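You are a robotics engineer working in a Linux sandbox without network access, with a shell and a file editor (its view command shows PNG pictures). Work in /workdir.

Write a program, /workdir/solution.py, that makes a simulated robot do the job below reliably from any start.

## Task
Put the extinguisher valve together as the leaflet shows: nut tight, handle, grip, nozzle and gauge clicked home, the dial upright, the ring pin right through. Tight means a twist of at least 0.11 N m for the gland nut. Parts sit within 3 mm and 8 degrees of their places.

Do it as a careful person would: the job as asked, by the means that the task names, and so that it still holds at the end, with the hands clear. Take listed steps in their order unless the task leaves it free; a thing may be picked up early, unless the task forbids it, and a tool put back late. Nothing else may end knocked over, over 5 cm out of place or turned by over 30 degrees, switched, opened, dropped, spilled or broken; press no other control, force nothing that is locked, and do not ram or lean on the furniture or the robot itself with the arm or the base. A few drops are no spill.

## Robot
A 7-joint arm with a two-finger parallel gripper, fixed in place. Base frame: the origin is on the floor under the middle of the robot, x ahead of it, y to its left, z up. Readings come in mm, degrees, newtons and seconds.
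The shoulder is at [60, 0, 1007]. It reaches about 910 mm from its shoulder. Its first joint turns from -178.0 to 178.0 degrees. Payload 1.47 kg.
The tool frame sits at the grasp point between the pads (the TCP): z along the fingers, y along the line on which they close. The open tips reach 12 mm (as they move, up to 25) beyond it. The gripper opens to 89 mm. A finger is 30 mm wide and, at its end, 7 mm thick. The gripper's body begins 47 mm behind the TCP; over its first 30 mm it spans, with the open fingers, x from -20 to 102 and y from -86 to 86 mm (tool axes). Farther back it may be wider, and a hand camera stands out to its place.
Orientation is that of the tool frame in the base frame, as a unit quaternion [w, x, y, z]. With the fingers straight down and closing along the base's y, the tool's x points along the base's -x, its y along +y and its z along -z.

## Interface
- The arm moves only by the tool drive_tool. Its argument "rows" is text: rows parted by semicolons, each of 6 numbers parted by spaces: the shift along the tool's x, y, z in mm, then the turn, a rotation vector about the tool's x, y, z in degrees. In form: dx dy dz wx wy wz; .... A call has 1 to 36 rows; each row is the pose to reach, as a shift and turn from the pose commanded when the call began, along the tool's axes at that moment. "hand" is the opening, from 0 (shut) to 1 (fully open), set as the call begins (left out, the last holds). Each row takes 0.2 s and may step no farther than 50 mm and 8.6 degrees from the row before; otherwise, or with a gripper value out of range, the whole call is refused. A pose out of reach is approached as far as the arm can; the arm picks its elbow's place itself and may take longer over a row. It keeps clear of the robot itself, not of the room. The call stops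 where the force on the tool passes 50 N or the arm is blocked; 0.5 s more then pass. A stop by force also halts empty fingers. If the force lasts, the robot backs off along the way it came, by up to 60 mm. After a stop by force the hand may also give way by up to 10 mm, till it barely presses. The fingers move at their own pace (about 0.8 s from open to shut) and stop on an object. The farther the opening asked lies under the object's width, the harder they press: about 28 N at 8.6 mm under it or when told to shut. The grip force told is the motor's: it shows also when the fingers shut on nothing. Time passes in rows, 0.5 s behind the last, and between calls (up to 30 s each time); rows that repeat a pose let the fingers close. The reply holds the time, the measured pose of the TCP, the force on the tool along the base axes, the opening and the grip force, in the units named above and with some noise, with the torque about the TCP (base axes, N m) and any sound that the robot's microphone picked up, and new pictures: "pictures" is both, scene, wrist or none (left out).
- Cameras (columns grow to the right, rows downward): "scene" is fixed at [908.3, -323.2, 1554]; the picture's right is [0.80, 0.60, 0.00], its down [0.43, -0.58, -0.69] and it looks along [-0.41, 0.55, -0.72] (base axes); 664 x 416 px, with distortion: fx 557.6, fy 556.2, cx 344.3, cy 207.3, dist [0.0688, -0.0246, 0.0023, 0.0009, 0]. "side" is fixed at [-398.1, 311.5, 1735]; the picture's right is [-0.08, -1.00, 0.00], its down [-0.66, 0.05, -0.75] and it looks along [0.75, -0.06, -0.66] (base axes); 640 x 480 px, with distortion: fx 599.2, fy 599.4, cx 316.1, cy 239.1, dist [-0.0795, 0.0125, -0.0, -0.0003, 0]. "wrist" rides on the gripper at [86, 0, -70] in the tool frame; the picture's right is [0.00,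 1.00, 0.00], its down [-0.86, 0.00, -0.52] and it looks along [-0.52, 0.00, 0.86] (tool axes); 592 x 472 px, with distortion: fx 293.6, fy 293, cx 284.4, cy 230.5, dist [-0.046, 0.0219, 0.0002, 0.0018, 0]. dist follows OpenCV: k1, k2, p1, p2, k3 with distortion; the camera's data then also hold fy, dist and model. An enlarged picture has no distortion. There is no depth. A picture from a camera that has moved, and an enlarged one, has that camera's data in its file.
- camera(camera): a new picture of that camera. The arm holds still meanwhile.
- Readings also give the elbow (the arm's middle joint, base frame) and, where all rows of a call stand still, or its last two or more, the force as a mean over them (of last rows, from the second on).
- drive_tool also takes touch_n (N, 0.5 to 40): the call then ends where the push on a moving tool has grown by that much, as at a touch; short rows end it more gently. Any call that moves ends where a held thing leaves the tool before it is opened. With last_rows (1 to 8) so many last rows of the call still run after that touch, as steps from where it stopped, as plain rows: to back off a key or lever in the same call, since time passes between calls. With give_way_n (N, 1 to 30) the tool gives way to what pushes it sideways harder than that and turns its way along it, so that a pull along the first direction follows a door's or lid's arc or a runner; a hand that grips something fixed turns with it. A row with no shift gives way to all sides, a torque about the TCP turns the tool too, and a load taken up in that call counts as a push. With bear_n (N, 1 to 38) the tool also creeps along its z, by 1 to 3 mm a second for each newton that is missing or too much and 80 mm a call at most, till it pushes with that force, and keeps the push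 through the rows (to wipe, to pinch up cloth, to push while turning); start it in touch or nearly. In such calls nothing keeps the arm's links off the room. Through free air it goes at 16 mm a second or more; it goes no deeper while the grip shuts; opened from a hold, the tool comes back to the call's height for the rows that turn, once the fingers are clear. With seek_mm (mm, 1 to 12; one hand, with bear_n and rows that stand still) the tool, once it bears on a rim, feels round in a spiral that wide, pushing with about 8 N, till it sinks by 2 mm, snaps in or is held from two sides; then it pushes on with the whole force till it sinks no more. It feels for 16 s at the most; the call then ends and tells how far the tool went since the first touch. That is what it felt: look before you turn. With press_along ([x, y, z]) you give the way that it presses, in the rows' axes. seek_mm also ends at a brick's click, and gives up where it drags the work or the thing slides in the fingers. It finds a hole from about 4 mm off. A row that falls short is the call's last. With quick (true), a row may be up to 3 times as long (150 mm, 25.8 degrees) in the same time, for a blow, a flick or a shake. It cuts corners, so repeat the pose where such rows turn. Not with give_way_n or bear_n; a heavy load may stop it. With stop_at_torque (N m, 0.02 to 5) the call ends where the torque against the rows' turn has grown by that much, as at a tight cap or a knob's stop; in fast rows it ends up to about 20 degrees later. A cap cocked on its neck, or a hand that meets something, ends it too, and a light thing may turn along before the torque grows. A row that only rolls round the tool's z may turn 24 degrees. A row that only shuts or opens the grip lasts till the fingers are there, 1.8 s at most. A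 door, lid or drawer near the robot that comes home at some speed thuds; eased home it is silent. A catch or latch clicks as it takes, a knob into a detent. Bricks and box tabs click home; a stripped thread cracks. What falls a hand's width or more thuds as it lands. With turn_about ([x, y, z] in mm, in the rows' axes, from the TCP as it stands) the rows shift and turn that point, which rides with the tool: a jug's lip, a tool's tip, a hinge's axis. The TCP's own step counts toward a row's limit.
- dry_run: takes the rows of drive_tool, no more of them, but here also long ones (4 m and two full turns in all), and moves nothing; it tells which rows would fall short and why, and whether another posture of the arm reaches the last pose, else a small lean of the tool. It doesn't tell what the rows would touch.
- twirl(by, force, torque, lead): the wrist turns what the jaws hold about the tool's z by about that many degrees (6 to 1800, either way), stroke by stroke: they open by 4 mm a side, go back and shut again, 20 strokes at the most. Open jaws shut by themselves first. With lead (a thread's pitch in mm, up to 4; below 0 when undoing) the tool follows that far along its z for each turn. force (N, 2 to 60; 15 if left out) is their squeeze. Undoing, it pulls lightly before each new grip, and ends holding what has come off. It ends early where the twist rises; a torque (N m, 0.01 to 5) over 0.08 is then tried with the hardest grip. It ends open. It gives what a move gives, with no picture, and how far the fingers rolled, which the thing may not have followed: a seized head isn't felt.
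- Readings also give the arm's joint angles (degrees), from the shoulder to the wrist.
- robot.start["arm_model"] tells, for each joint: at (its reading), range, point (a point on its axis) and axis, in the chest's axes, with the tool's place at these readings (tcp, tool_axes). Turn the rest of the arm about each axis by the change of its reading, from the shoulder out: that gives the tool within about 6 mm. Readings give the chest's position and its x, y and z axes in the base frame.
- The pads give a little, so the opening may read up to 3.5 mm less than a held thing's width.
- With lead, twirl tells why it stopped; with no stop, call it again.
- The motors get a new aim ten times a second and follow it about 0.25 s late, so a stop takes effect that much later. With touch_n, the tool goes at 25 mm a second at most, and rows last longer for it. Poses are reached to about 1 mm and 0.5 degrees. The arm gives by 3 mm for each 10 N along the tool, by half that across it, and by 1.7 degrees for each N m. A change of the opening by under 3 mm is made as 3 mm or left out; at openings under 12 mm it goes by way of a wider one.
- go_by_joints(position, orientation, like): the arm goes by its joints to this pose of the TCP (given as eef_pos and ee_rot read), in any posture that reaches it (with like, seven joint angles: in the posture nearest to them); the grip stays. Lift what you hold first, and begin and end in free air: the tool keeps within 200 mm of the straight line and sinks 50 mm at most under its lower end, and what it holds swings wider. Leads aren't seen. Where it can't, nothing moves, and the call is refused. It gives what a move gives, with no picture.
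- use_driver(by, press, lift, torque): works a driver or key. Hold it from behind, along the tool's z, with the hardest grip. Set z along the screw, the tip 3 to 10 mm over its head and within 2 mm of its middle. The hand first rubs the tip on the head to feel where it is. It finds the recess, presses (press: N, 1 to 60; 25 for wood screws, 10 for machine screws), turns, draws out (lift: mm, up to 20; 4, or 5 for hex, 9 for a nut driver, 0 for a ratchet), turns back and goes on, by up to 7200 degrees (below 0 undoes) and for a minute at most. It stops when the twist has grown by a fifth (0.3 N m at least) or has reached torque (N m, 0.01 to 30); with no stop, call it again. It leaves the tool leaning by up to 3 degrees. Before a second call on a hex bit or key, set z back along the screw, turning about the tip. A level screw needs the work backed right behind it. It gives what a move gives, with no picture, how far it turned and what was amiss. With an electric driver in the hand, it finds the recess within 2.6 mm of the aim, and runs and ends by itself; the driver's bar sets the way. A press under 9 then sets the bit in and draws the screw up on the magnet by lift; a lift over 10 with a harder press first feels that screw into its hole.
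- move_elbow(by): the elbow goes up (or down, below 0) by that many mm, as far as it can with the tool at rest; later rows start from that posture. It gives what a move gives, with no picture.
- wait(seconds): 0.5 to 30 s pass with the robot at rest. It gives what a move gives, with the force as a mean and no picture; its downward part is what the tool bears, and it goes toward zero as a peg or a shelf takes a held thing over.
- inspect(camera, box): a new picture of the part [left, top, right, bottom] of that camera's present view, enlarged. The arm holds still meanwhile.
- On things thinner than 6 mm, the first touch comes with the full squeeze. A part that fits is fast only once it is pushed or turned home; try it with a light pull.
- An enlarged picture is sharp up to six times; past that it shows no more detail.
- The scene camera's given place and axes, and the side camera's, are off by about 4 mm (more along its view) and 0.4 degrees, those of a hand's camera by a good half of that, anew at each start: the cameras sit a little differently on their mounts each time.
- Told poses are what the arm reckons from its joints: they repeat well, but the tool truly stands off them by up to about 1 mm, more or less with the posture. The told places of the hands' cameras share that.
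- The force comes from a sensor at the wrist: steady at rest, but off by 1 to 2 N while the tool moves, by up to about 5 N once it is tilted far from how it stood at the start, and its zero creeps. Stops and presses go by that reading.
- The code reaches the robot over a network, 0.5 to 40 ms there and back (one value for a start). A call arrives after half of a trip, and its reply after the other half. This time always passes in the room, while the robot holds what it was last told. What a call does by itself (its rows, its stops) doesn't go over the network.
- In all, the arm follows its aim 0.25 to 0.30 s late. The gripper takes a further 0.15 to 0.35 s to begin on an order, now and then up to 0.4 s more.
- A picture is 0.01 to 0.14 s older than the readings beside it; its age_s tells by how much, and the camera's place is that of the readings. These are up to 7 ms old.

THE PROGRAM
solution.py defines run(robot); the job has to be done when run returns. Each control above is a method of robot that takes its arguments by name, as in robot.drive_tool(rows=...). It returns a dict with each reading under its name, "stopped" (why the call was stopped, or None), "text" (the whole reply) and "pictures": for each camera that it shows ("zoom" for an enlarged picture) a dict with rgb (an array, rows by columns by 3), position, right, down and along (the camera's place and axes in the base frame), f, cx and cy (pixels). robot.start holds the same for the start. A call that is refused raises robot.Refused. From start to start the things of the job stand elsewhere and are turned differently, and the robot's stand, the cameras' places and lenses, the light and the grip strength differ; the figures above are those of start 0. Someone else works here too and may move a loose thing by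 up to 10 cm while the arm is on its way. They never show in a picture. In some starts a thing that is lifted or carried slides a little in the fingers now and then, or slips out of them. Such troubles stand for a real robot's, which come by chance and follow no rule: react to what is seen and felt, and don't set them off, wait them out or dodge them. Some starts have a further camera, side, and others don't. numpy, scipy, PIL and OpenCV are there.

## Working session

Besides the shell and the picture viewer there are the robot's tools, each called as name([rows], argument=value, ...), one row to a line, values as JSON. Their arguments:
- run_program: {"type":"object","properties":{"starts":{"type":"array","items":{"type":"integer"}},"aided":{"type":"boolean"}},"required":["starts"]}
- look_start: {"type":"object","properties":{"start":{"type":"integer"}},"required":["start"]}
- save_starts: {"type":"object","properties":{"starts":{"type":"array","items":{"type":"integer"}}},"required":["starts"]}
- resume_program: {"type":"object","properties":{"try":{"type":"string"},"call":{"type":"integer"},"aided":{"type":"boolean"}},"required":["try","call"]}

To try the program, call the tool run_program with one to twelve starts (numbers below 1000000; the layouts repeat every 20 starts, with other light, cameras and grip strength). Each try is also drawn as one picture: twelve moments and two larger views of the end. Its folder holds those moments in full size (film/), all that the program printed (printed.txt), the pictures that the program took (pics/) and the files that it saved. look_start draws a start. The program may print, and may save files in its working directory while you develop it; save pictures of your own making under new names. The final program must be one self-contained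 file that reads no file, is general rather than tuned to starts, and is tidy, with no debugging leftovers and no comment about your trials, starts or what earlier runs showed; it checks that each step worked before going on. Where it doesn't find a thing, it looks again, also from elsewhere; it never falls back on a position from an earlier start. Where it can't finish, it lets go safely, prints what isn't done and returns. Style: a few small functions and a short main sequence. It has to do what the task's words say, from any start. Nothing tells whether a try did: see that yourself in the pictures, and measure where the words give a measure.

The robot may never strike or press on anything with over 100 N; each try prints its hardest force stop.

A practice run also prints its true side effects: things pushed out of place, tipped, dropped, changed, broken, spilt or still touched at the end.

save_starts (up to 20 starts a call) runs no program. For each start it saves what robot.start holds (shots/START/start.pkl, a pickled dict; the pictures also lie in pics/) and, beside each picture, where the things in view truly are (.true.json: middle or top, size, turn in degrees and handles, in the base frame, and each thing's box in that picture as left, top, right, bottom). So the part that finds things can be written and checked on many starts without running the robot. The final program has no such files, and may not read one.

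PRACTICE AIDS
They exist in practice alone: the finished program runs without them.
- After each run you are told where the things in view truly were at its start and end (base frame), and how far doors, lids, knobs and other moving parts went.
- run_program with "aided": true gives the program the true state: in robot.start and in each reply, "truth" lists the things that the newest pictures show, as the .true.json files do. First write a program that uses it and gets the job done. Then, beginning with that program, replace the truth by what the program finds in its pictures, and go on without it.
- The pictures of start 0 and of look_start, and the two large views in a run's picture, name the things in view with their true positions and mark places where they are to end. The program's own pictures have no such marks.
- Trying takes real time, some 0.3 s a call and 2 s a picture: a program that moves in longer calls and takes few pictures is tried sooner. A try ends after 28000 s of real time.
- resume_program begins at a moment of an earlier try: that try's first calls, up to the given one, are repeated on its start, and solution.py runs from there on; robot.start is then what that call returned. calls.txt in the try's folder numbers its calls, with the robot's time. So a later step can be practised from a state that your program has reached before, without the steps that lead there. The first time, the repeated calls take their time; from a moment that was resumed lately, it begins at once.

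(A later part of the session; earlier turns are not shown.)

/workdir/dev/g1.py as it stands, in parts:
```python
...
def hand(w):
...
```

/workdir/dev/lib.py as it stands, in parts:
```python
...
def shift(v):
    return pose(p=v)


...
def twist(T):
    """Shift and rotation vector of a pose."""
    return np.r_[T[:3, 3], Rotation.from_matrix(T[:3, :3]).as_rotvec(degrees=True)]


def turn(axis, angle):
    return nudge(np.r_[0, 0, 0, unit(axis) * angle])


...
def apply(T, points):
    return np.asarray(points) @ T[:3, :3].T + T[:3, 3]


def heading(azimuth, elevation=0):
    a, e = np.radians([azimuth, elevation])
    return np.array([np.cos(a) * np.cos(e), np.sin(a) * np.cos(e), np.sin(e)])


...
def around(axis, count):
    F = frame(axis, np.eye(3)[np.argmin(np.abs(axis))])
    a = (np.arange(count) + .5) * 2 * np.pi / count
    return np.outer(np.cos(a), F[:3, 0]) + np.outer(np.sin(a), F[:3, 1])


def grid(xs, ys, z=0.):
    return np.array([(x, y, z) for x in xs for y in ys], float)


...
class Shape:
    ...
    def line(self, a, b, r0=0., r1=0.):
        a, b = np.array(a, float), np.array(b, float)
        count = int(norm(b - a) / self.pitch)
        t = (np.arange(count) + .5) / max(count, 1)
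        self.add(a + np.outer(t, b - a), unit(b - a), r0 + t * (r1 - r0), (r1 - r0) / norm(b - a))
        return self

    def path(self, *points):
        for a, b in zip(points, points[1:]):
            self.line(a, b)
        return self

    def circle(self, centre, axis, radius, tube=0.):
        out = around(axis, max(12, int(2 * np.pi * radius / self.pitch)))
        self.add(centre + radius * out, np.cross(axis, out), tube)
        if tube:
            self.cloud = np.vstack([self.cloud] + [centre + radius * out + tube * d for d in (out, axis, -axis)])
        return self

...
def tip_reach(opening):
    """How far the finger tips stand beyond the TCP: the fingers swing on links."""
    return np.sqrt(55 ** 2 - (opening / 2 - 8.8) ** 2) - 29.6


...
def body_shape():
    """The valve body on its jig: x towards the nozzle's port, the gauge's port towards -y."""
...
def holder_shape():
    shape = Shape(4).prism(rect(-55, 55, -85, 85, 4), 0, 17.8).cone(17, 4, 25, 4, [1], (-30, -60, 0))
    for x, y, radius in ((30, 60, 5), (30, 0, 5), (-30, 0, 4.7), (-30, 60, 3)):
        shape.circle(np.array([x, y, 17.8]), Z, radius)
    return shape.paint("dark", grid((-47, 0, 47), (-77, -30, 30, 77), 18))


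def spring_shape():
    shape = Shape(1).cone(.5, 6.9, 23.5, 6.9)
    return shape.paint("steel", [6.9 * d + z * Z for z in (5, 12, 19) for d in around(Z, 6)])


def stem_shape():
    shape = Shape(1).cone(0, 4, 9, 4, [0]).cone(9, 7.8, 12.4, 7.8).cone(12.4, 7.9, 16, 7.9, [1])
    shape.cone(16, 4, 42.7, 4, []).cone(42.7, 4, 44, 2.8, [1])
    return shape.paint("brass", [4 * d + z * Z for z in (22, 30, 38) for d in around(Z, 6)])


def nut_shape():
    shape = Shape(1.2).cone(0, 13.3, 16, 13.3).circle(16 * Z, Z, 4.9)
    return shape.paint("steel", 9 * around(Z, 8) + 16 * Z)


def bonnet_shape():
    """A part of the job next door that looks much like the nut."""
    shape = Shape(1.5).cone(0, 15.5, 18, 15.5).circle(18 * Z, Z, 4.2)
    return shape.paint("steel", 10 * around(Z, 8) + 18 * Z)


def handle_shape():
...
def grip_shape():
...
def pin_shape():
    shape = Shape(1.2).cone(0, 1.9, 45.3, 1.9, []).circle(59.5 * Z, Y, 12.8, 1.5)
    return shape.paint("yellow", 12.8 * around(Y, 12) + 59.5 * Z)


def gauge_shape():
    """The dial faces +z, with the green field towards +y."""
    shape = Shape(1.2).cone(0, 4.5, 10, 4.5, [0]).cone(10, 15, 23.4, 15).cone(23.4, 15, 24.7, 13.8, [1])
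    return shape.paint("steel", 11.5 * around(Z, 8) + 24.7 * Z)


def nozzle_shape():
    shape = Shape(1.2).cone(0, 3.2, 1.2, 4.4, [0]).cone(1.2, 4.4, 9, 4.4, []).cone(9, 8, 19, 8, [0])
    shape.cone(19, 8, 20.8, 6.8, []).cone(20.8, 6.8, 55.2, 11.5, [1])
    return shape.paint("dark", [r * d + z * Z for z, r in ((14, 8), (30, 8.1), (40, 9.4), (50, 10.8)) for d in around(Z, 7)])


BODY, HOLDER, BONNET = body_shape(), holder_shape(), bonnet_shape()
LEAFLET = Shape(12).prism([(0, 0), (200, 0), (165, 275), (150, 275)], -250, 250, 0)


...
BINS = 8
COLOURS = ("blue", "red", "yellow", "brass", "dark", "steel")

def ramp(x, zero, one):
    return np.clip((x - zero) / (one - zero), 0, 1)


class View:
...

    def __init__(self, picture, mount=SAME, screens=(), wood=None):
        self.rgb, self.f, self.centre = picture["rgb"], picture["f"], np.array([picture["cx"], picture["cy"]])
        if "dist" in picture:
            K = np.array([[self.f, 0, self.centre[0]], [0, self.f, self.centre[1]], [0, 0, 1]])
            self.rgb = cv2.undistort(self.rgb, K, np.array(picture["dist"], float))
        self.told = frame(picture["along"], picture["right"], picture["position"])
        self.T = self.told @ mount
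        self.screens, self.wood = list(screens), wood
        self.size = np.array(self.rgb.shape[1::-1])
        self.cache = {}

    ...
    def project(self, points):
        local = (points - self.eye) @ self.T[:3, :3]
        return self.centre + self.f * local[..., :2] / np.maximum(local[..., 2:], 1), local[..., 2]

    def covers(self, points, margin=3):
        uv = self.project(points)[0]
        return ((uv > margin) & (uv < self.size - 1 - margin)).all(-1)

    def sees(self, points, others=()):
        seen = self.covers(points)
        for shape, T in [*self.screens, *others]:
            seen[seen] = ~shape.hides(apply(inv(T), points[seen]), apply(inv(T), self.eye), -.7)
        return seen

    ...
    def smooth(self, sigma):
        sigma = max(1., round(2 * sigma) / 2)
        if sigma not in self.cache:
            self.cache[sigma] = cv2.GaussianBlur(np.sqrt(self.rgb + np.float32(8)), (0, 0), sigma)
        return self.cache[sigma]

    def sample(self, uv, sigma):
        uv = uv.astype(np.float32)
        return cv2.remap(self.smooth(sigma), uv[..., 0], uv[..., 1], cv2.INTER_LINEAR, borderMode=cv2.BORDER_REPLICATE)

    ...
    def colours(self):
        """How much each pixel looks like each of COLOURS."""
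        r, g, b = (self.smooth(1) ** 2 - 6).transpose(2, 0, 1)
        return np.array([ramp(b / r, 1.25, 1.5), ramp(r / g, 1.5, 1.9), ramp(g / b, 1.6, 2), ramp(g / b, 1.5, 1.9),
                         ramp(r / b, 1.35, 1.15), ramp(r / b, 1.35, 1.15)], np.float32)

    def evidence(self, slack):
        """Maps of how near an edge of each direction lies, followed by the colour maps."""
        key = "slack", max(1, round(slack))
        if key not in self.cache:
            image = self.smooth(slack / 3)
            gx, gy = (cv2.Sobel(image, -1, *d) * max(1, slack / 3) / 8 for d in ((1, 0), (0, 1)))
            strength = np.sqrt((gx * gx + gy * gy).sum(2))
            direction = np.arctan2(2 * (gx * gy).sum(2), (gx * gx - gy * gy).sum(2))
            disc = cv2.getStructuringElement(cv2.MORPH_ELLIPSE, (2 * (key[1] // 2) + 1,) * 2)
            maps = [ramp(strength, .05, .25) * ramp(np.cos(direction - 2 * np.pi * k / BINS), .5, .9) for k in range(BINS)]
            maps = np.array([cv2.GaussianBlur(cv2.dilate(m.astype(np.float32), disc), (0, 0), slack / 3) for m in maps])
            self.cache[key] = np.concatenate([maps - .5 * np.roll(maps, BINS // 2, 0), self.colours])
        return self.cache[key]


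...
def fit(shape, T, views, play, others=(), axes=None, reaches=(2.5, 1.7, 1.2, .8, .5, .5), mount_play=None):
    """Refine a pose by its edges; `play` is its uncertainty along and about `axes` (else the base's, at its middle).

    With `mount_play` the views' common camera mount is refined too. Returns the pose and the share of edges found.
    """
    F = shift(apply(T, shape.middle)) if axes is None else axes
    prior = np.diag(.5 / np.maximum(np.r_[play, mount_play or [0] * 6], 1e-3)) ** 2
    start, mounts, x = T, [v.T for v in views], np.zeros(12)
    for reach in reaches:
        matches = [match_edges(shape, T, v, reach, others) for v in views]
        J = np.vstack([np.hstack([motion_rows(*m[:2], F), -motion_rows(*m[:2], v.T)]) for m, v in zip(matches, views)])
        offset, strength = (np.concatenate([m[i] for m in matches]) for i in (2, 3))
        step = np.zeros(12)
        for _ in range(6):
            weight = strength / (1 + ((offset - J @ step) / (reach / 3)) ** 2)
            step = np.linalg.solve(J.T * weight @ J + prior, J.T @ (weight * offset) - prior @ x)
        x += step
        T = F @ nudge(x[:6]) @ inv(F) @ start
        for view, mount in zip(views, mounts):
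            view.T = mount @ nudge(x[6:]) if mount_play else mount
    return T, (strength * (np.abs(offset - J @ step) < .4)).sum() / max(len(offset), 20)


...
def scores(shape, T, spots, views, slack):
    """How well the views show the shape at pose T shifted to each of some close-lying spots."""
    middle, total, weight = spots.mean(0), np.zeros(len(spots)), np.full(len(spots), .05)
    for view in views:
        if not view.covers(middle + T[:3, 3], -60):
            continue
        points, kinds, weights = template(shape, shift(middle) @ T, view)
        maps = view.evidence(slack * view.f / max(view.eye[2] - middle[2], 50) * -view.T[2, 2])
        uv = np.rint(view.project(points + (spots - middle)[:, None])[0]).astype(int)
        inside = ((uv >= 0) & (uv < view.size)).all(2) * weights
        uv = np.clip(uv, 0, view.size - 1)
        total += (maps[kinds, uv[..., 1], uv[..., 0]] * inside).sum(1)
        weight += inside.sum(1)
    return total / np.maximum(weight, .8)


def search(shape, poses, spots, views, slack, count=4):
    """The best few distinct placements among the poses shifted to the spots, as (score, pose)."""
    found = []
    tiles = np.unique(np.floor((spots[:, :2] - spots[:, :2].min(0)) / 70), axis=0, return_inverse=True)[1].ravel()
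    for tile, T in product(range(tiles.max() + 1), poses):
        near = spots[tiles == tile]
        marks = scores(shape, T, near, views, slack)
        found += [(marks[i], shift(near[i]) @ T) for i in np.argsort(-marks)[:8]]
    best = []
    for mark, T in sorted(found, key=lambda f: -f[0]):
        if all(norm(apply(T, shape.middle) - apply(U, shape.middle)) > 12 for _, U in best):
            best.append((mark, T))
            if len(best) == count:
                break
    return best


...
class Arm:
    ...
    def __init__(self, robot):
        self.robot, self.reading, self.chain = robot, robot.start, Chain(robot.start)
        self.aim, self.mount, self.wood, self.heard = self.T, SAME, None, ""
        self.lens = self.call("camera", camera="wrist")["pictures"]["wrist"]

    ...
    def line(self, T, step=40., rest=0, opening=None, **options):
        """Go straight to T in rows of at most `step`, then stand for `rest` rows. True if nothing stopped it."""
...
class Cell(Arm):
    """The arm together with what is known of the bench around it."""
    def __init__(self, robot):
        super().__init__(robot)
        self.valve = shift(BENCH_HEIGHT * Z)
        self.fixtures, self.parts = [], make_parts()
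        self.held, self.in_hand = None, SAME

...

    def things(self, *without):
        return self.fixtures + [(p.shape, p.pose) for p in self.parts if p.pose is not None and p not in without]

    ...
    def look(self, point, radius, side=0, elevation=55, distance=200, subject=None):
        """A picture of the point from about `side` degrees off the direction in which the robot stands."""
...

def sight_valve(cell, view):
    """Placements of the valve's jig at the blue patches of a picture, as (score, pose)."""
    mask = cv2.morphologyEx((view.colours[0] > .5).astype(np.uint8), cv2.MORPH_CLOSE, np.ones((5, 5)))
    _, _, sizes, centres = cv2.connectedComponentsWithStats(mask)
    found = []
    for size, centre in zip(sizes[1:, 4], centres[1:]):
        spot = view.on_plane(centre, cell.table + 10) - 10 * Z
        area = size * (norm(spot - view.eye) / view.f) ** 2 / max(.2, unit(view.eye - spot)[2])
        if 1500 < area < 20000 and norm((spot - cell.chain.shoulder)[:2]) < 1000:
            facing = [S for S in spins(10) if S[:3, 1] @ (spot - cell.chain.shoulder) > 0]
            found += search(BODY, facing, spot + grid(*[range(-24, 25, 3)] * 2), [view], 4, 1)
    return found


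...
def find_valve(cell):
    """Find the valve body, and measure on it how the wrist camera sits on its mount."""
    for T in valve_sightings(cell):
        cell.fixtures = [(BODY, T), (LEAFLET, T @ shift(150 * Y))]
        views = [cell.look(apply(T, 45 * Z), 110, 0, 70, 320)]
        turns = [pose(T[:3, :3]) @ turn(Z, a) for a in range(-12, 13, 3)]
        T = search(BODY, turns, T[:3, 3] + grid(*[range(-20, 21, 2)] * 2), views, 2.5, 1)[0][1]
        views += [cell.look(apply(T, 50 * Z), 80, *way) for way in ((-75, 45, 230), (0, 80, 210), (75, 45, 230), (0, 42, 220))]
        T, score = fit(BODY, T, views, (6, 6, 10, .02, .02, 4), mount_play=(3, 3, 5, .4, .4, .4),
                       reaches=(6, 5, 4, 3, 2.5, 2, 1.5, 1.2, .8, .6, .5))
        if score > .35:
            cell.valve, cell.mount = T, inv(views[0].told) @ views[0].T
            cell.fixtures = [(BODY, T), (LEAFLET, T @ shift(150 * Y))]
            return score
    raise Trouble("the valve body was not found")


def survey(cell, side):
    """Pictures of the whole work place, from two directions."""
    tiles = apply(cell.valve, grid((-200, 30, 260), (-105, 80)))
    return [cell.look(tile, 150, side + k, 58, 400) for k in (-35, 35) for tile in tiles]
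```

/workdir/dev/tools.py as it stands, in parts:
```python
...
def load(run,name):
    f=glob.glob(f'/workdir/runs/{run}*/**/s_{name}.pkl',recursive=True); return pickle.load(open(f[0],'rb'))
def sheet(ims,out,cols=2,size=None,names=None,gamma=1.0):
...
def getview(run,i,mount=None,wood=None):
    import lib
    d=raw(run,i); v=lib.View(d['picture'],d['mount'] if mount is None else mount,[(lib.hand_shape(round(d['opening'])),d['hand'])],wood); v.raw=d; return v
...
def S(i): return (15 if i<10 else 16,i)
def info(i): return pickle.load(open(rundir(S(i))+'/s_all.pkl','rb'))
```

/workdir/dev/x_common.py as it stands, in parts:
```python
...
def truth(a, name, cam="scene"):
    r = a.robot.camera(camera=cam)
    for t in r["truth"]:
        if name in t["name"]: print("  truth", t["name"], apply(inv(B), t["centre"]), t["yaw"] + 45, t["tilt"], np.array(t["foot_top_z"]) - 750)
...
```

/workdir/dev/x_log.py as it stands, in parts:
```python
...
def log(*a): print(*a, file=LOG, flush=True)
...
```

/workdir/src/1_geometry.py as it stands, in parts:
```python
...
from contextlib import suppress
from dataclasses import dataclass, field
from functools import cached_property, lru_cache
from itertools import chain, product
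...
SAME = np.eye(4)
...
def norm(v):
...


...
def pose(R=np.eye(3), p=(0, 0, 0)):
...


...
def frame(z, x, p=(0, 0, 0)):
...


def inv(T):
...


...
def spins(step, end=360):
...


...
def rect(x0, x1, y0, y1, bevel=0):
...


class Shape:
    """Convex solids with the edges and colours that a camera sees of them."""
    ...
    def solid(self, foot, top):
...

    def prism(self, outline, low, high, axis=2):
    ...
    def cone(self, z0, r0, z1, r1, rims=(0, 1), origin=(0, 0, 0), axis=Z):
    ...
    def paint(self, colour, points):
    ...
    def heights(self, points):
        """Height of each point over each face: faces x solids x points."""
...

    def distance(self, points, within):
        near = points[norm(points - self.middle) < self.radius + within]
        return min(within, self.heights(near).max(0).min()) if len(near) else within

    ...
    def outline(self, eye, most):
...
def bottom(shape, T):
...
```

View /workdir/v/a.png

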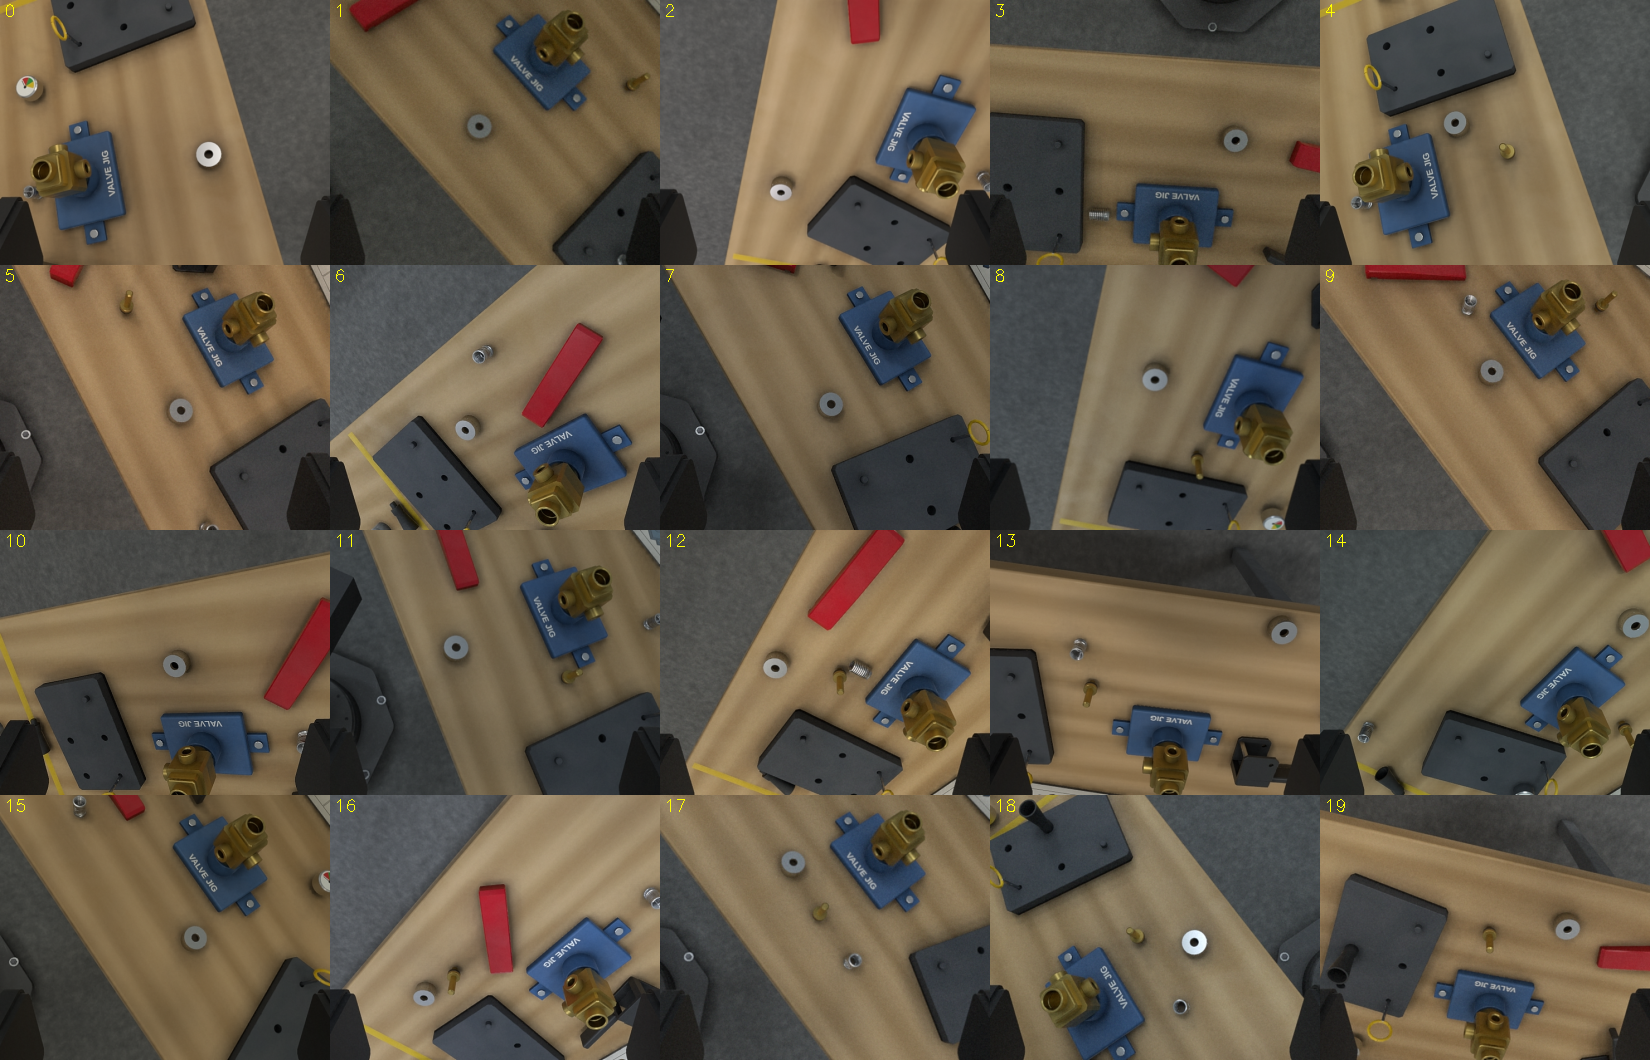

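```bash
cd /workdir && grep REFUSED runs/016_start16/log.txt; cat > dev/t4.py <<'EOF'
import sys,time; sys.path.insert(0,'/workdir/dev')
from tools import *
from lib import *
D={}
for i in range(20):
    I=info(i); vs=[getview(S(i),k) for k in range(5,17)]
    w0=np.median(getview(S(i),0).rgb.reshape(-1,3),0)
    def samp(P):
        out=[]
        for v in vs:
            P=np.atleast_2d(P); ok=v.sees(P,[(BODY,I['valve'])] if not body else [])
            if ok.any(): out.append(v.sample(v.project(P[ok])[0][None],1)[0]**2-8)
        return np.vstack(out) if out else np.zeros((0,3))
    body=False
    per=[np.median(v.sample(v.project(P[v.sees(P)])[0][None],1)[0]**2-8,0) for v in vs for P in [apply(I['valve'],grid(range(-250,300,10),range(-170,140,10)))]]
    per=np.array(per);w=np.median(per,0)
    print(i,w0,w,'per-view g',per[:,1].min().round(),per[:,1].max().round(),'rg %.2f gb %.2f'%(np.log(w[0]/w[1]),np.log(w[1]/w[2])), 'sd',np.log(per[:,0]/per[:,1]).std().round(3),np.log(per[:,1]/per[:,2]).std().round(3))
    def add(n,c): D.setdefault(n,[]).append(np.log((c+2)/(w+2)))
    add('wood',samp(apply(I['valve'],grid(range(-300,-240,5),range(-170,140,5)))))
    for n,t in I['truth'].items():
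        c=np.array(t['centre']);
        if 'stem' in n: add(n,samp(c+np.outer([-9,-8,0,8,15],Z)))
        elif 'nut' in n: add(n,samp(c+8*Z+9*around(Z,8)))
        elif 'valve spring' in n: add(n,samp(c+np.outer([-4,0,4],Z)))
        elif 'gauge' in n: add(n,samp(c+12*Z+11*around(Z,8)))
        elif 'pin' in n: add(n,samp(apply(shift(c+22*Z)@turn(Z,t['yaw']),12.8*around(Y,12))))
        elif 'holder' in n: add(n,samp(c+5*Z+20*around(Z,8)))
        elif 'grip' in n or 'nozzle' in n: add(n,samp(c))
        elif 'handle' in n: add(n,samp(c+35*heading(t['yaw'])))
    body=True;add('jig',samp(apply(I['valve'],grid((-42,42),(-15,0,15),10))))
for n,c in D.items():
    c=np.vstack(c);f=np.c_[c[:,0]-c[:,1],c[:,1]-c[:,2],c[:,1]]
    print('%-20s'%n,len(f),*['%s %s'%(k,np.percentile(f[:,j],[5,25,50,75,95])) for j,k in enumerate(('rg','gb','g'))])
EOF
python3 dev/t4.py
```

```text
    16 REFUSED go_by_joints was refused: it found no way there; nothing moved from q [  84.6   -0.3    2.5  133.2  -14.8   33.5 -138.2] {'position': array([-104.33,  314.12, 1019.93]), 'orientation': array([ 0.01, -0.58,  0.81,  0.  ]), 'like': array([ 118.39,  -24.59,   -0.37,  132.17,   -0.71,   71.79, -132.78])}
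0 [133. 107.  76.] [135.24 108.2   73.86] per-view g 74.0 116.0 rg 0.22 gb 0.38 sd 0.06 0.093
1 [103.  86.  60.] [111.29  93.15  63.27] per-view g 76.0 99.0 rg 0.18 gb 0.39 sd 0.011 0.047
2 [151. 125.  92.] [148.04 123.23  90.48] per-view g 102.0 137.0 rg 0.18 gb 0.31 sd 0.007 0.058
3 [112.  96.  71.] [112.57  94.52  68.4 ] per-view g 86.0 119.0 rg 0.17 gb 0.32 sd 0.007 0.042
4 [139. 118.  86.] [134.11 112.89  79.36] per-view g 101.0 136.0 rg 0.17 gb 0.35 sd 0.008 0.04
5 [134. 105.  75.] [141.77 111.27  77.04] per-view g 91.0 121.0 rg 0.24 gb 0.37 sd 0.012 0.044
6 [133. 112.  87.] [129.61 111.85  83.12] per-view g 75.0 132.0 rg 0.15 gb 0.30 sd 0.026 0.087
7 [113.  96.  73.] [103.88  88.81  66.54] per-view g 59.0 102.0 rg 0.16 gb 0.29 sd 0.011 0.061
8 [118. 103.  81.] [110.15  96.72  75.75] per-view g 92.0 102.0 rg 0.13 gb 0.24 sd 0.012 0.037
9 [103.  82.  59.] [118.81  94.46  66.67] per-view g 83.0 108.0 rg 0.23 gb 0.35 sd 0.01 0.054
10 [120.  99.  72.] [111.14  90.62  64.76] per-view g 64.0 103.0 rg 0.20 gb 0.34 sd 0.013 0.062
11 [109.  94.  72.] [102.86  88.94  67.7 ] per-view g 64.0 98.0 rg 0.15 gb 0.27 sd 0.01 0.055
12 [141. 117.  85.] [149.06 123.45  85.07] per-view g 109.0 129.0 rg 0.19 gb 0.37 sd 0.012 0.047
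13 [130. 108.  80.] [118.58  97.87  71.12] per-view g 60.0 110.0 rg 0.19 gb 0.32 sd 0.075 0.127
14 [120. 106.  79.] [136.75 120.72  89.35] per-view g 100.0 131.0 rg 0.12 gb 0.30 sd 0.008 0.048
15 [94. 77. 53.] [108.28  88.34  58.89] per-view g 76.0 97.0 rg 0.20 gb 0.41 sd 0.012 0.037
16 [135. 114.  92.] [147.92 127.07  96.88] per-view g 72.0 141.0 rg 0.15 gb 0.27 sd 0.06 0.118
17 [111.  95.  72.] [115.14  98.22  74.69] per-view g 66.0 119.0 rg 0.16 gb 0.27 sd 0.081 0.119
18 [116. 103.  80.] [116.7  101.83  74.99] per-view g 87.0 110.0 rg 0.14 gb 0.31 sd 0.014 0.048
19 [144. 119.  86.] [140.63 115.86  78.36] per-view g 106.0 120.0 rg 0.19 gb 0.39 sd 0.008 0.048
wood                 47528 rg [-0.23 -0.2  -0.04 -0.01  0.  ] gb [-0.35 -0.31 -0.05 -0.    0.03] g [-0.79 -0.44  0.    0.12  0.22]
valve spring         234 rg [-0.22 -0.19 -0.16 -0.09 -0.04] gb [-0.36 -0.32 -0.28 -0.18 -0.07] g [-1.29 -0.62 -0.42 -0.08  0.28]
valve stem           369 rg [-0.05  0.05  0.1   0.13  0.15] gb [0.26 0.49 0.7  0.8  0.97] g [-0.69 -0.53 -0.43 -0.27  0.13]
ring pin             1110 rg [-0.06 -0.01  0.01  0.02  0.04] gb [0.19 0.6  0.85 1.15 1.61] g [-0.29 -0.02  0.11  0.22  0.33]
gland nut            560 rg [-0.23 -0.22 -0.21 -0.2  -0.18] gb [-0.37 -0.34 -0.33 -0.31 -0.3 ] g [0.09 0.16 0.22 0.32 0.71]
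carrying handle      83 rg [-0.24 -0.23 -0.22 -0.21 -0.19] gb [-0.36 -0.35 -0.33 -0.32 -0.3 ] g [-0.86 -0.79 -0.75 -0.7  -0.63]
squeeze grip         67 rg [0.73 0.96 1.02 1.06 1.1 ] gb [-0.47 -0.45 -0.43 -0.42 -0.38] g [-1.08 -0.98 -0.94 -0.84 -0.56]
pressure gauge       640 rg [-0.44 -0.2  -0.19 -0.14  0.25] gb [-0.33 -0.31 -0.28 -0.19  0.32] g [-0.32  0.35  0.49  0.58  0.67]
nozzle               87 rg [-0.24 -0.22 -0.21 -0.2  -0.18] gb [-0.38 -0.34 -0.32 -0.31 -0.28] g [-1.64 -1.1  -0.8  -0.66 -0.45]
valve parts holder   944 rg [-0.26 -0.25 -0.24 -0.23 -0.21] gb [-0.4  -0.38 -0.36 -0.35 -0.33] g [-0.68 -0.56 -0.51 -0.47 -0.39]
jig                  584 rg [-0.55 -0.52 -0.5  -0.47  0.06] gb [-0.67 -0.65 -0.63 -0.61  0.56] g [-0.6  -0.44 -0.36 -0.3  -0.19]
```

```bash
cd /workdir && cat > dev/t5.py <<'EOF'
import sys,time; sys.path.insert(0,'/workdir/dev')
from tools import *
from lib import *
G=gauge_shape();ims=[]
for i,k in ((0,0),(0,1),(6,2),(3,0),(6,0),(15,0)):
    I=info(i);v=getview(S(i),k,I['mount']);t=I['truth']['pressure gauge']
    T=shift([*t['centre'][:2],750])@turn(Z,t['yaw'])
    T,s=fit(G,T,[v],(2,2,.3,.1,.1,.01));print(s,twist(T),t['centre'])
    u=np.linspace(-16,16,480);P=apply(T,np.array([(x,-y,24.7) for y in u for x in u]))
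    uv=v.project(P)[0].reshape(480,480,2).astype(np.float32);im=cv2.remap(v.rgb,uv[...,0],uv[...,1],cv2.INTER_CUBIC)
    for r in (5,10,12): cv2.circle(im,(240,240),15*r,(0,255,255),1)
    for a in range(0,360,30): cv2.line(im,(int(240+190*np.cos(np.radians(a))),int(240-190*np.sin(np.radians(a)))),(int(240+230*np.cos(np.radians(a))),int(240-230*np.sin(np.radians(a)))),(0,0,255),1)
    ims.append(im)
sheet(ims,'v/a.png',3,(400,400))
EOF
python3 dev/t5.py
```

```text
0.44524908 [744.07 228.25 749.88   0.01   0.   174.  ] [745.0, 228.0, 762.0]
0.70653445 [743.9  228.1  749.85   0.    -0.   174.  ] [745.0, 228.0, 762.0]
0.63792896 [563.73 244.06 749.99  -0.01   0.   158.  ] [563.0, 243.0, 762.0]
0.61805063 [ 545.72 -241.4   749.89    0.      0.    -21.  ] [545.0, -241.0, 762.0]
0.44831166 [563.66 243.96 749.9    0.01   0.   158.  ] [563.0, 243.0, 762.0]
0.611391 [651.74 251.66 749.89   0.     0.02  -7.  ] [650.0, 253.0, 762.0]
```

View /workdir/v/a.png

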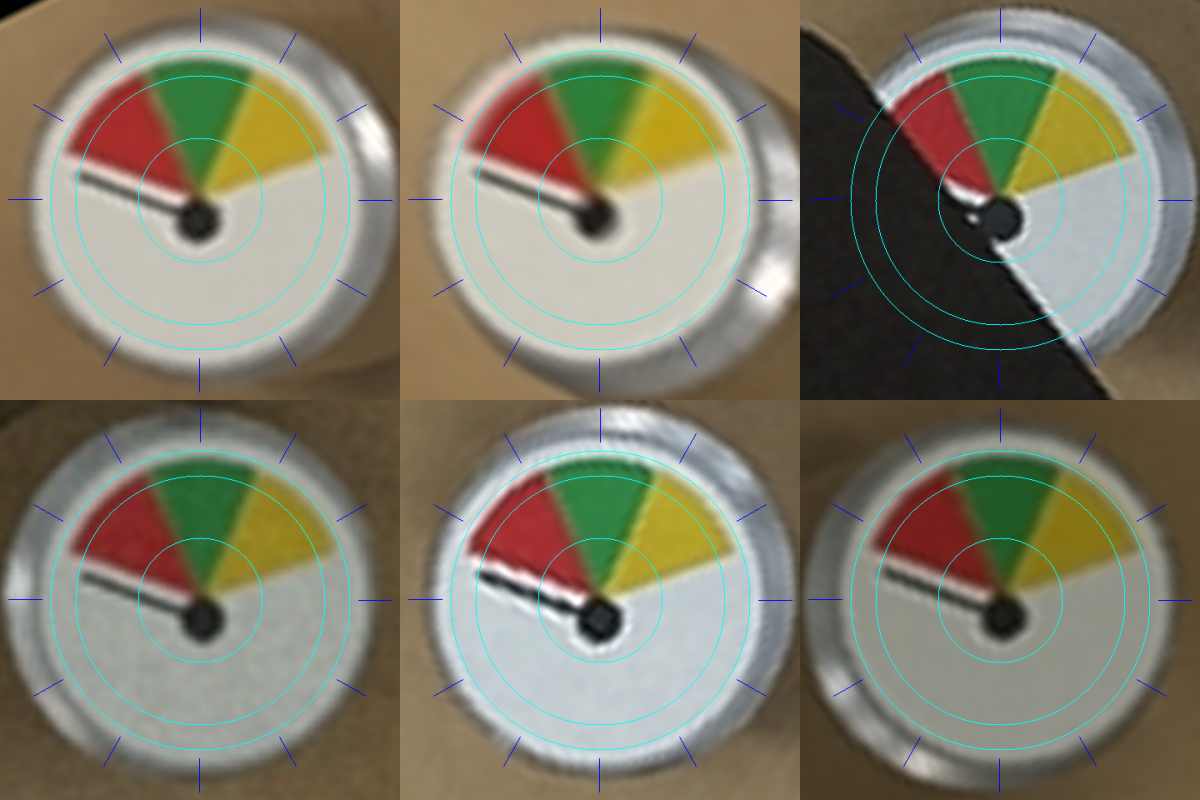

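```bash
cd /workdir && python3 - <<'EOF'
import re
def sub(path,a,b,n=1):
    s=open(path).read(); assert a in s,(path,a); open(path,'w').write(s.replace(a,b))
G,M,V='src/1_geometry.py','src/2_models.py','src/3_vision.py'
sub(G,'''    def distance(self''','''    def contains(self, points):
        return self.heights(points).max(0).min(0) < 0

    def distance(self''')
sub(M,'''"brass"''','''"gold"''');sub(M,'"yellow"','"gold"')
sub(M,'''    shape = Shape(4).prism(rect(-55, 55, -85, 85, 4), 0, 17.8).cone(17, 4, 25, 4, [1], (-30, -60, 0))
    for x, y, radius in ((30, 60, 5), (30, 0, 5), (-30, 0, 4.7), (-30, 60, 3)):
        shape.circle(np.array([x, y, 17.8]), Z, radius)
    return shape.paint("dark", grid((-47, 0, 47), (-77, -30, 30, 77), 18))
''','''    """The parts' holder, with a peg at both ends because they are hard to tell apart."""
    shape = Shape(4).prism(rect(-55, 55, -85, 85, 4), 0, 17.8)
    for k in (1, -1):
        shape.solid(*((30 * k, 60 * k, z) + 4 * around(Z, 8) for z in (17, 25)))
    return shape.paint("dark", grid((-47, 0, 47), (-77, -30, 30, 77), 18))


def leaflet_shape():
    """The leaflet on its stand, from the middle of its lower edge backwards."""
    shape = Shape(10).path((-210, 60, 105), (-210, 0, 0), (210, 0, 0), (210, 60, 105))
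    shape.solid(*(np.array([(x, 0, 0), (x, 200, 0), (x, 165, 275), (x, 150, 275)]) for x in (-212, 212)))
    shape.paint("bright", grid(range(-200, 201, 25), (3,), 7))
    return shape.paint("wood", grid(range(-200, 201, 50), (-10,))).paint("wood", grid((-222, 222), (-5, 0, 5)))
''')
sub(M,'''shape.paint("steel", [6.9''','''shape.paint("grey", [6.9''')
sub(M,'''.circle(16 * Z, Z, 4.9)
    return shape.paint("steel", 9 * around(Z, 8) + 16 * Z)''','''.circle(16 * Z, Z, 4.9).circle(0 * Z, Z, 10.8)
    return shape.paint("bright", 9 * around(Z, 8) + 16 * Z).paint("grey", 12 * around(Z, 8))''')
sub(M,'''shape.paint("steel", 10 * around(Z, 8) + 18 * Z)''','''shape.paint("bright", 10 * around(Z, 8) + 18 * Z)''')
sub(M,'''    return shape.paint("steel", 11.5 * around(Z, 8) + 24.7 * Z)''','''    dial = 24.7 * Z
    shape.path(*(dial + 11.4 * heading(a) for a in np.linspace(20, 160, 19)))
    for a in (20, 66.7, 113.3):
        shape.line(dial + 2.5 * heading(a), dial + 11 * heading(a))
    for colour, a in (("gold", 43), ("green", 90), ("red", 137), ("bright", 225), ("bright", 315)):
        shape.paint(colour, [dial + 8 * heading(a - 7), dial + 8 * heading(a + 7)])
    return shape.paint("grey", 10 * around(Z, 6) + 10 * Z)''')
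sub(M,'''BODY, HOLDER, BONNET = body_shape(), holder_shape(), bonnet_shape()
LEAFLET = Shape(12).prism([(0, 0), (200, 0), (165, 275), (150, 275)], -250, 250, 0)
''','''BODY, HOLDER, LEAFLET, BONNET = body_shape(), holder_shape(), leaflet_shape(), bonnet_shape()
SOCKETS = grid((-30, 30), (-60, 0, 60))
''')
sub(V,'''COLOURS = ("blue", "red", "yellow", "brass", "dark", "steel")''','''COLOURS = ("blue", "red", "green", "gold", "grey", "dark", "bright", "wood")
WOOD = np.array([120, 100, 73])''')
sub(V,"screens=(), wood=None","screens=(), wood=WOOD")
sub(V,'''        """How much each pixel looks like each of COLOURS."""
        r, g, b = (self.smooth(1) ** 2 - 6).transpose(2, 0, 1)
        return np.array([ramp(b / r, 1.25, 1.5), ramp(r / g, 1.5, 1.9), ramp(g / b, 1.6, 2), ramp(g / b, 1.5, 1.9),
                         ramp(r / b, 1.35, 1.15), ramp(r / b, 1.35, 1.15)], np.float32)
''','''        """How much each pixel looks like each of COLOURS, judged against the bench's wood."""
        r, g, b = np.log((self.smooth(1) ** 2 - 6) / (self.wood + 2)).transpose(2, 0, 1)
        blue, red, gold = ramp(b - r, .72, .92), ramp(r - g, .25, .55), ramp(g - b, .15, .4)
        grey = ramp(b - r, .25, .42) * (1 - blue)
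        wood = ramp(b - r, .32, .2) * (1 - red) * (1 - gold)
        return np.array([blue, red, ramp(g - r, .35, .6) * ramp(g - b, -.3, -.1), gold * (1 - red), grey,
                         grey * ramp(g, -.1, -.35), grey * ramp(g, -.35, -.1), wood], np.float32)
''')
sub(V,'''            self.cache[key] = np.concatenate([maps - .5 * np.roll(maps, BINS // 2, 0), self.colours])''','''            colours = [cv2.dilate(m, disc) for m in self.colours]
            self.cache[key] = np.concatenate([maps - .5 * np.roll(maps, BINS // 2, 0), colours]).astype(np.float16)''')
sub(V,'''        if not view.covers(middle + T[:3, 3], -60):''','''        if not view.covers(middle + apply(T, shape.edges[::12, :3]), -30).any():''')
sub(V,'''        offset, strength = (np.concatenate([m[i] for m in matches]) for i in (2, 3))
''','''        offset, strength = (np.concatenate([m[i] for m in matches]) for i in (2, 3))
        share = np.concatenate([np.full(len(m[2]), 16 / max(len(m[2]), 40)) for m in matches])
''')
sub(V,"weight = strength / (1 +","weight = share * strength / (1 +")
sub('src/4_arm.py',"self.T, SAME, None","self.T, SAME, WOOD")
EOF
cat > src/5_parts.py <<'EOF'
# ---------------------------------------------------------------- the parts

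@dataclass(eq=False)
class Hold:
    grasp: np.ndarray       # the tool's pose in the part's frame
    width: float
    cost: float
    seats: bool             # firm enough to put the part home with


def pinches(patch, close, ahead, width, leans, least, seats=True, cost=0.):
    """Holds on a patch of a part's middle plane: one list, best first, for each direction of the hand."""
    groups = []
    for lean, side in product(leans, (1, -1)):
        z = apply(turn(close, lean), ahead)
        F = frame(z, side * np.cross(close, z), np.mean(patch, 0))
        x, _, depth = apply(inv(F), patch).T
        holds = []
        for dx, dz in product(range(-21, 22, 3), np.arange(depth.min() + 1, depth.max() + 6, 1.5)):
            cover = ramp(15 - np.abs(x - dx), .5, 4) * ramp(dz - depth, 0, 4) * (dz - depth < 28)
            if cover.mean() >= least:
                off_centre = (np.average(x, weights=cover) - dx) / 20
                holds.append(Hold(F @ shift([dx, 0, dz - tip_reach(width)]), width,
                                  cost + 3 * (1 - cover.mean()) + (lean / 45) ** 2 + off_centre ** 2, seats))
        groups.append(sorted(holds, key=lambda h: h.cost))
    return [group for group in groups if group]


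def axis_patch(low, high):
    return np.outer(np.linspace(low, high, 12), Z)


@dataclass(eq=False)
class Part:
    name: str
    shape: Shape
    colour: str             # its colour at the anchor point
    anchor: np.ndarray
    rests: list             # the ways in which it can lie, handiest first
    symmetries: list
    holds: list
    seat: np.ndarray        # where the hand brings it, in the valve's frame
    way: np.ndarray         # the direction in which it goes there
    lead: float             # the length of that way
    push: float             # the most force that it gets
    sunk: float = None      # its height when it stands in the holder
    clicks: bool = False
    pose: np.ndarray = None
    rest: int = 0

    def __post_init__(self):
        self.rests = [shift(-apply(R, self.anchor) * [1, 1, 0] - bottom(self.shape, R) * Z) @ R for R in self.rests]

    def placements(self, rest):
        """A rest at enough turns about the upright to be recognised at any."""
        if len(self.symmetries) > 2 and abs(rest[2, 2]) > .99:
            return [rest]
        return [S @ rest for S in spins(360 / np.ceil(max(16, .9 * self.shape.radius)))]


def make_parts():
    """The parts in the leaflet's order."""
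    round_, half, steep = spins(15), spins(180), (0, 15, 30, 38, 45, 52, 60)
    both = sorted({k * a for a in steep for k in (1, -1)})
    tip, sides = partial(turn, Y), [turn(X, 90), turn(X, -90)]
    front, ring = pose(np.column_stack([X, Z, -Y])), 59.5 * Z
    spring = Part("spring", spring_shape(), "grey", 12 * Z, [SAME, tip(90)],
                  round_ + [shift(24 * Z) @ tip(180) @ S for S in round_],
                  pinches(axis_patch(12, 23.5), Y, -Z, 14, steep, .3), shift(88 * Z), -Z, 20, 3, sunk=17.8)
    stem = Part("stem", stem_shape(), "gold", 20 * Z, [SAME, tip(98)], round_,
                pinches(axis_patch(27, 42), Y, -Z, 8, steep, .45), shift(79 * Z), -Z, 28, 4, sunk=8.8)
    nut = Part("gland nut", nut_shape(), "grey", 13 * Z, [SAME, tip(90), tip(180)], round_,
               pinches(axis_patch(3, 15.5), Y, -Z, 27, steep, .4) + pinches(axis_patch(.5, 13), Y, Z, 27, steep, .4, False),
               shift(95 * Z), -Z, 35, 6)
    handle = Part("handle", handle_shape(), "dark", np.array([2, 0, 20.]), [SAME, *sides, tip(90), tip(211), tip(180)], [SAME],
                  pinches([(x, 0, z) for x in (-6, 2, 10) for z in range(28, 51, 4)], Y, -Z, 37.6, both, .6)
                  + pinches([(2, 0, 22), (2, 0, 30)], Y, -X, 37.6, both, .9, False, 1)
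                  + [g for k in (1, -1) for g in pinches([(2, 17.3 * k, z) for z in range(24, 48, 3)], X, -Z, 45.7,
                                                         [-k * a for a in (35, 42, 48, 54)], .5, False)],
                  shift(77 * Z), -Z, 54, 42, clicks=True)
    grip = Part("grip", grip_shape(), "red", np.array([-45, 0, 8.]), [SAME, *sides, tip(175)], [SAME],
                pinches([(x, 0, z) for x in range(-20, 5, 4) for z in (11, 13, 15)], Y, -Z, 27.8, both, .3),
                shift([20, 0, 124]), -Z, 16, 42, clicks=True)
    pin = Part("ring pin", pin_shape(), "gold", ring + 12.8 * Z, [turn(X, 90)], half,
               pinches(ring + 12.8 * around(Y, 20), Y, -Z, 4, both, .45)
               + pinches([ring], X, -Y, 28.6, (-30, -15, 0, 15, 30), .2, cost=2),
               shift([-11.9, 25.4, 119]) @ front, Y, 51, 12, sunk=3)
    gauge = Part("gauge", gauge_shape(), "grey", 17 * Z,
                 [SAME, *(tip(a) @ S for a in (90, 47) for S in spins(90)), tip(180)], [SAME],
                 [g for S in round_ for g in pinches(axis_patch(12, 23), S[:3, 1], -Z, 30, steep, .55)]
                 + [g for S in spins(45) for g in pinches(axis_patch(10.5, 21), S[:3, 1], Z, 30, (38, 45, 52), .4, False)],
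                 shift([0, -18, 60]) @ front, Y, 18, 42, sunk=9.6, clicks=True)
    nozzle = Part("nozzle", nozzle_shape(), "dark", 38 * Z, [tip(85.7), tip(180)], round_,
                  pinches(axis_patch(11, 19), Y, -Z, 16, (30, 38, 45, 52, 60, 70, 80, 90), .35),
                  shift([21, 0, 60]) @ tip(90), -X, 17, 42, sunk=8.8, clicks=True)
    return [spring, stem, nut, handle, grip, pin, gauge, nozzle]


EOF
sed -i 's/from functools import cached_property, lru_cache/from functools import cached_property, lru_cache, partial/; s/from dataclasses import dataclass, field/from dataclasses import dataclass/' src/1_geometry.py
python3 - <<'EOF'
p='/workdir/src/7_find.py';s=open(p).read()
s=s[:s.index('def survey')]
s=s.replace('''        turns = [pose(T[:3, :3])''','''        pixels = views[0].rgb.reshape(-1, 3)
        cell.wood = views[0].wood = np.median(pixels[pixels[:, 0] > 1.2 * pixels[:, 2]], 0)
        turns = [pose(T[:3, :3])''')
s+='''def survey(cell, side):
    """Pictures of the whole work place, from two directions."""
    tiles = apply(cell.valve, grid((-200, 30, 260), (-105, 80)))
    return [cell.look(tile, 150, side + k, 58, 400) for k in (-35, 35) for tile in tiles]


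def coloured(views, colour, points):
    """For each point, the share of the pictures that show the colour there."""
    votes, count = np.zeros(len(points)), np.zeros(len(points))
    for view in views:
        seen = view.covers(points)
        u, v = np.rint(view.project(points[seen])[0]).astype(int).T
        votes[seen] += view.evidence(5)[BINS + COLOURS.index(colour), v, u]
        count += seen
    return votes / np.maximum(count, 1)


def find_fixtures(cell, views):
    """The leaflet, the parts' holder and the outline of the bench."""
    area, facing = apply(cell.valve, WORK_PLACE), pose(cell.valve[:3, :3])
    spots = apply(cell.valve, grid(range(-150, 151, 5), range(125, 230, 4)))
    spots = spots[(coloured(views, "bright", spots + apply(facing, (0, 4, 9))) > .5)
                  & (coloured(views, "wood", spots - apply(facing, 9 * Y)) > .5)]
    leaflet = search(LEAFLET, [facing @ turn(Z, a) for a in np.arange(-21, 21, 1.2)], spots, views, 4, 1)
    spots = area[coloured(views, "dark", area + 18 * Z) > .5]
    spots = spots[np.mean([coloured(views, "dark", spots + 18 * Z + 48 * d) for d in around(Z, 12)], 0) > .75]
    holder = search(HOLDER, spins(3, 180), spots, views, 3.5, 1)
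    if leaflet and leaflet[0][0] > .45:
        cell.fixtures[1] = LEAFLET, leaflet[0][1]
    if holder and holder[0][0] > .45:
        cell.fixtures.append((HOLDER, fit(HOLDER, holder[0][1], views, (4, 4, .5, 0, 0, 3), reaches=(4, 3, 2, 1.5, 1))[0]))
    cell.outline = ConvexHull(area[coloured(views, "wood", area) > .9][:, :2]).equations


def floor_spots(cell):
    """Points of the work place, each at the height of what is there to lie on."""
    spots = apply(cell.valve, WORK_PLACE)
    spots = spots[cell.on_bench(spots, -10)]
    for shape, T in cell.fixtures:
        local = apply(inv(T), spots)
        if shape is LEAFLET:
            spots = spots[~shape.contains(local + 3 * Z)]
        else:
            level = 17.8 if shape is HOLDER else 9.8
            spots[shape.contains(local + (level - 1) * Z), 2] += level
    return spots


def sightings(cell, part, views):
    """Likely placements of a part in the pictures, best first, as (score, pose, number of its rest)."""
    spots, found = floor_spots(cell), []
    for number, rest in enumerate(part.rests):
        likely = spots[coloured(views, part.colour, spots + apply(rest, part.anchor)) > .55]
        found += [(*f, number) for f in search(part.shape, part.placements(rest), likely, views, 3, 3)]
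    for shape, T in cell.fixtures:
        if shape is HOLDER and part.sunk:
            sockets = np.vstack([socket + grid((-3, 0, 3), (-3, 0, 3), part.sunk) for socket in apply(T, SOCKETS)])
            found += [(*f, 0) for f in search(part.shape, part.placements(SAME), sockets, views, 3, 2)]
    return sorted(found, key=lambda f: -f[0])


'''
s=s.replace('''def sight_valve''','''WORK_PLACE = grid(range(-345, 440, 3), range(-230, 210, 3))


def sight_valve''')
open(p,'w').write(s)
p='/workdir/src/6_cell.py';s=open(p).read()
s=s.replace('''    def things(self''','''    def on_bench(self, points, margin):
        return (points[:, :2] @ self.outline[:, :2].T + self.outline[:, 2]).max(1) < -margin

    def things(self''').replace("self.fixtures, self.parts = [], make_parts()","self.fixtures, self.outline, self.parts = [], None, make_parts()")
open(p,'w').write(s)
p='/workdir/src/3_vision.py';s=open(p).read()
s=s.replace('''    found = []
    tiles =''','''    if not len(spots):
        return []
    found = []
    tiles =''')
open(p,'w').write(s)
EOF
cat >> dev/tools.py <<'EOF'
class FakeRobot:
    class Refused(Exception): pass
    def __init__(s,i): s.start=pickle.load(open(f'/workdir/shots/{i%20}/start.pkl','rb'))
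    def camera(s,camera): return {'pictures':s.start['pictures']}
def offline(i):
    import lib
    I=info(i);cell=lib.Cell(FakeRobot(i));cell.valve,cell.mount=I['valve'],I['mount']
    px=getview(S(i),0).rgb.reshape(-1,3);cell.wood=np.median(px[px[:,0]>1.2*px[:,2]],0)
    cell.fixtures=[(lib.BODY,cell.valve),(lib.LEAFLET,cell.valve@lib.shift(150*lib.Y))]
    return cell,[getview(S(i),k,None,cell.wood) for k in range(5,17)],I['truth']
EOF
cat > dev/t6.py <<'EOF'
import sys,time; sys.path.insert(0,'/workdir/dev')
from tools import *
from lib import *
for i in map(int,sys.argv[1:]):
    t=time.time();cell,vs,truth=offline(i);t1=time.time()
    find_fixtures(cell,vs);t2=time.time();o=''
    L=cell.fixtures[1][1];H=cell.fixtures[2][1] if len(cell.fixtures)>2 else SAME
    th=truth['valve parts holder'];tl=truth.get('leaflet')
    o+='%d holder %s %.1f leaf %s'%(i,(H[:2,3]-th['centre'][:2]).round(1),(twist(H)[5]-th['yaw']+90)%180-90,((apply(L,96*Y)[:2]-tl['centre'][:2]).round(),round(twist(L)[5]-tl['yaw'])) if tl else twist(inv(cell.valve)@L)[[0,1,5]])
    res={}
    for p in cell.parts:
        t3=time.time();tr=[v for k,v in truth.items() if p.name.split()[-1] in k and not k.startswith('tap')][0]
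        f=sightings(cell,p,vs);err=[norm(apply(T,p.shape.middle)-tr['centre']) for _,T,_ in f]
        good=[k for k,e in enumerate(err) if e<12];bad=[k for k,e in enumerate(err) if e>=12]
        res[p.name]=f
        o+=' | %s %s %s %.0fs'%(p.name.split()[-1][:4],'%.2f r%d e%d'%(f[good[0]][0],f[good[0]][2],err[good[0]]) if good else 'MISS',('%s%.2f'%('!!' if bad[0]==0 else '',f[bad[0]][0])) if bad else '-',time.time()-t3)
    pickle.dump((res,[T for _,T in cell.fixtures],cell.outline),open(f'/workdir/v/sight{i}.pkl','wb'))
    print(o,'| %.0f %.0f'%(t1-t,t2-t1),flush=True)
EOF
bash dev/build.sh; export OMP_NUM_THREADS=1 OPENBLAS_NUM_THREADS=1; (python3 dev/t6.py 0 & python3 dev/t6.py 13; wait)
```

```text
0 holder [-0.9  0.5] 0.5 leaf (array([5., 1.]), 0) | spri MISS !!0.79 6s | stem 0.62 r0 e0 0.57 1s | nut 0.89 r0 e2 0.86 6s | hand 0.79 r1 e3 0.56 102s | grip 0.84 r0 e0 0.60 6s | pin 0.72 r0 e2 0.51 3s | gaug 0.87 r0 e1 !!0.88 62s | nozz 0.89 r0 e0 0.59 9s | 2 10
13 holder [ 0.2 -0.7] -0.6 leaf (array([ 9., -2.]), -2) | spri 0.64 r0 e0 !!0.64 6s | stem 0.74 r0 e0 0.58 1s | nut 0.89 r2 e1 0.81 6s | hand 0.75 r1 e2 0.56 104s | grip 0.90 r0 e2 0.56 6s | pin 0.65 r0 e1 0.63 3s | gaug 0.55 r8 e8 !!0.84 66s | nozz 0.73 r0 e1 0.57 9s | 2 10
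```

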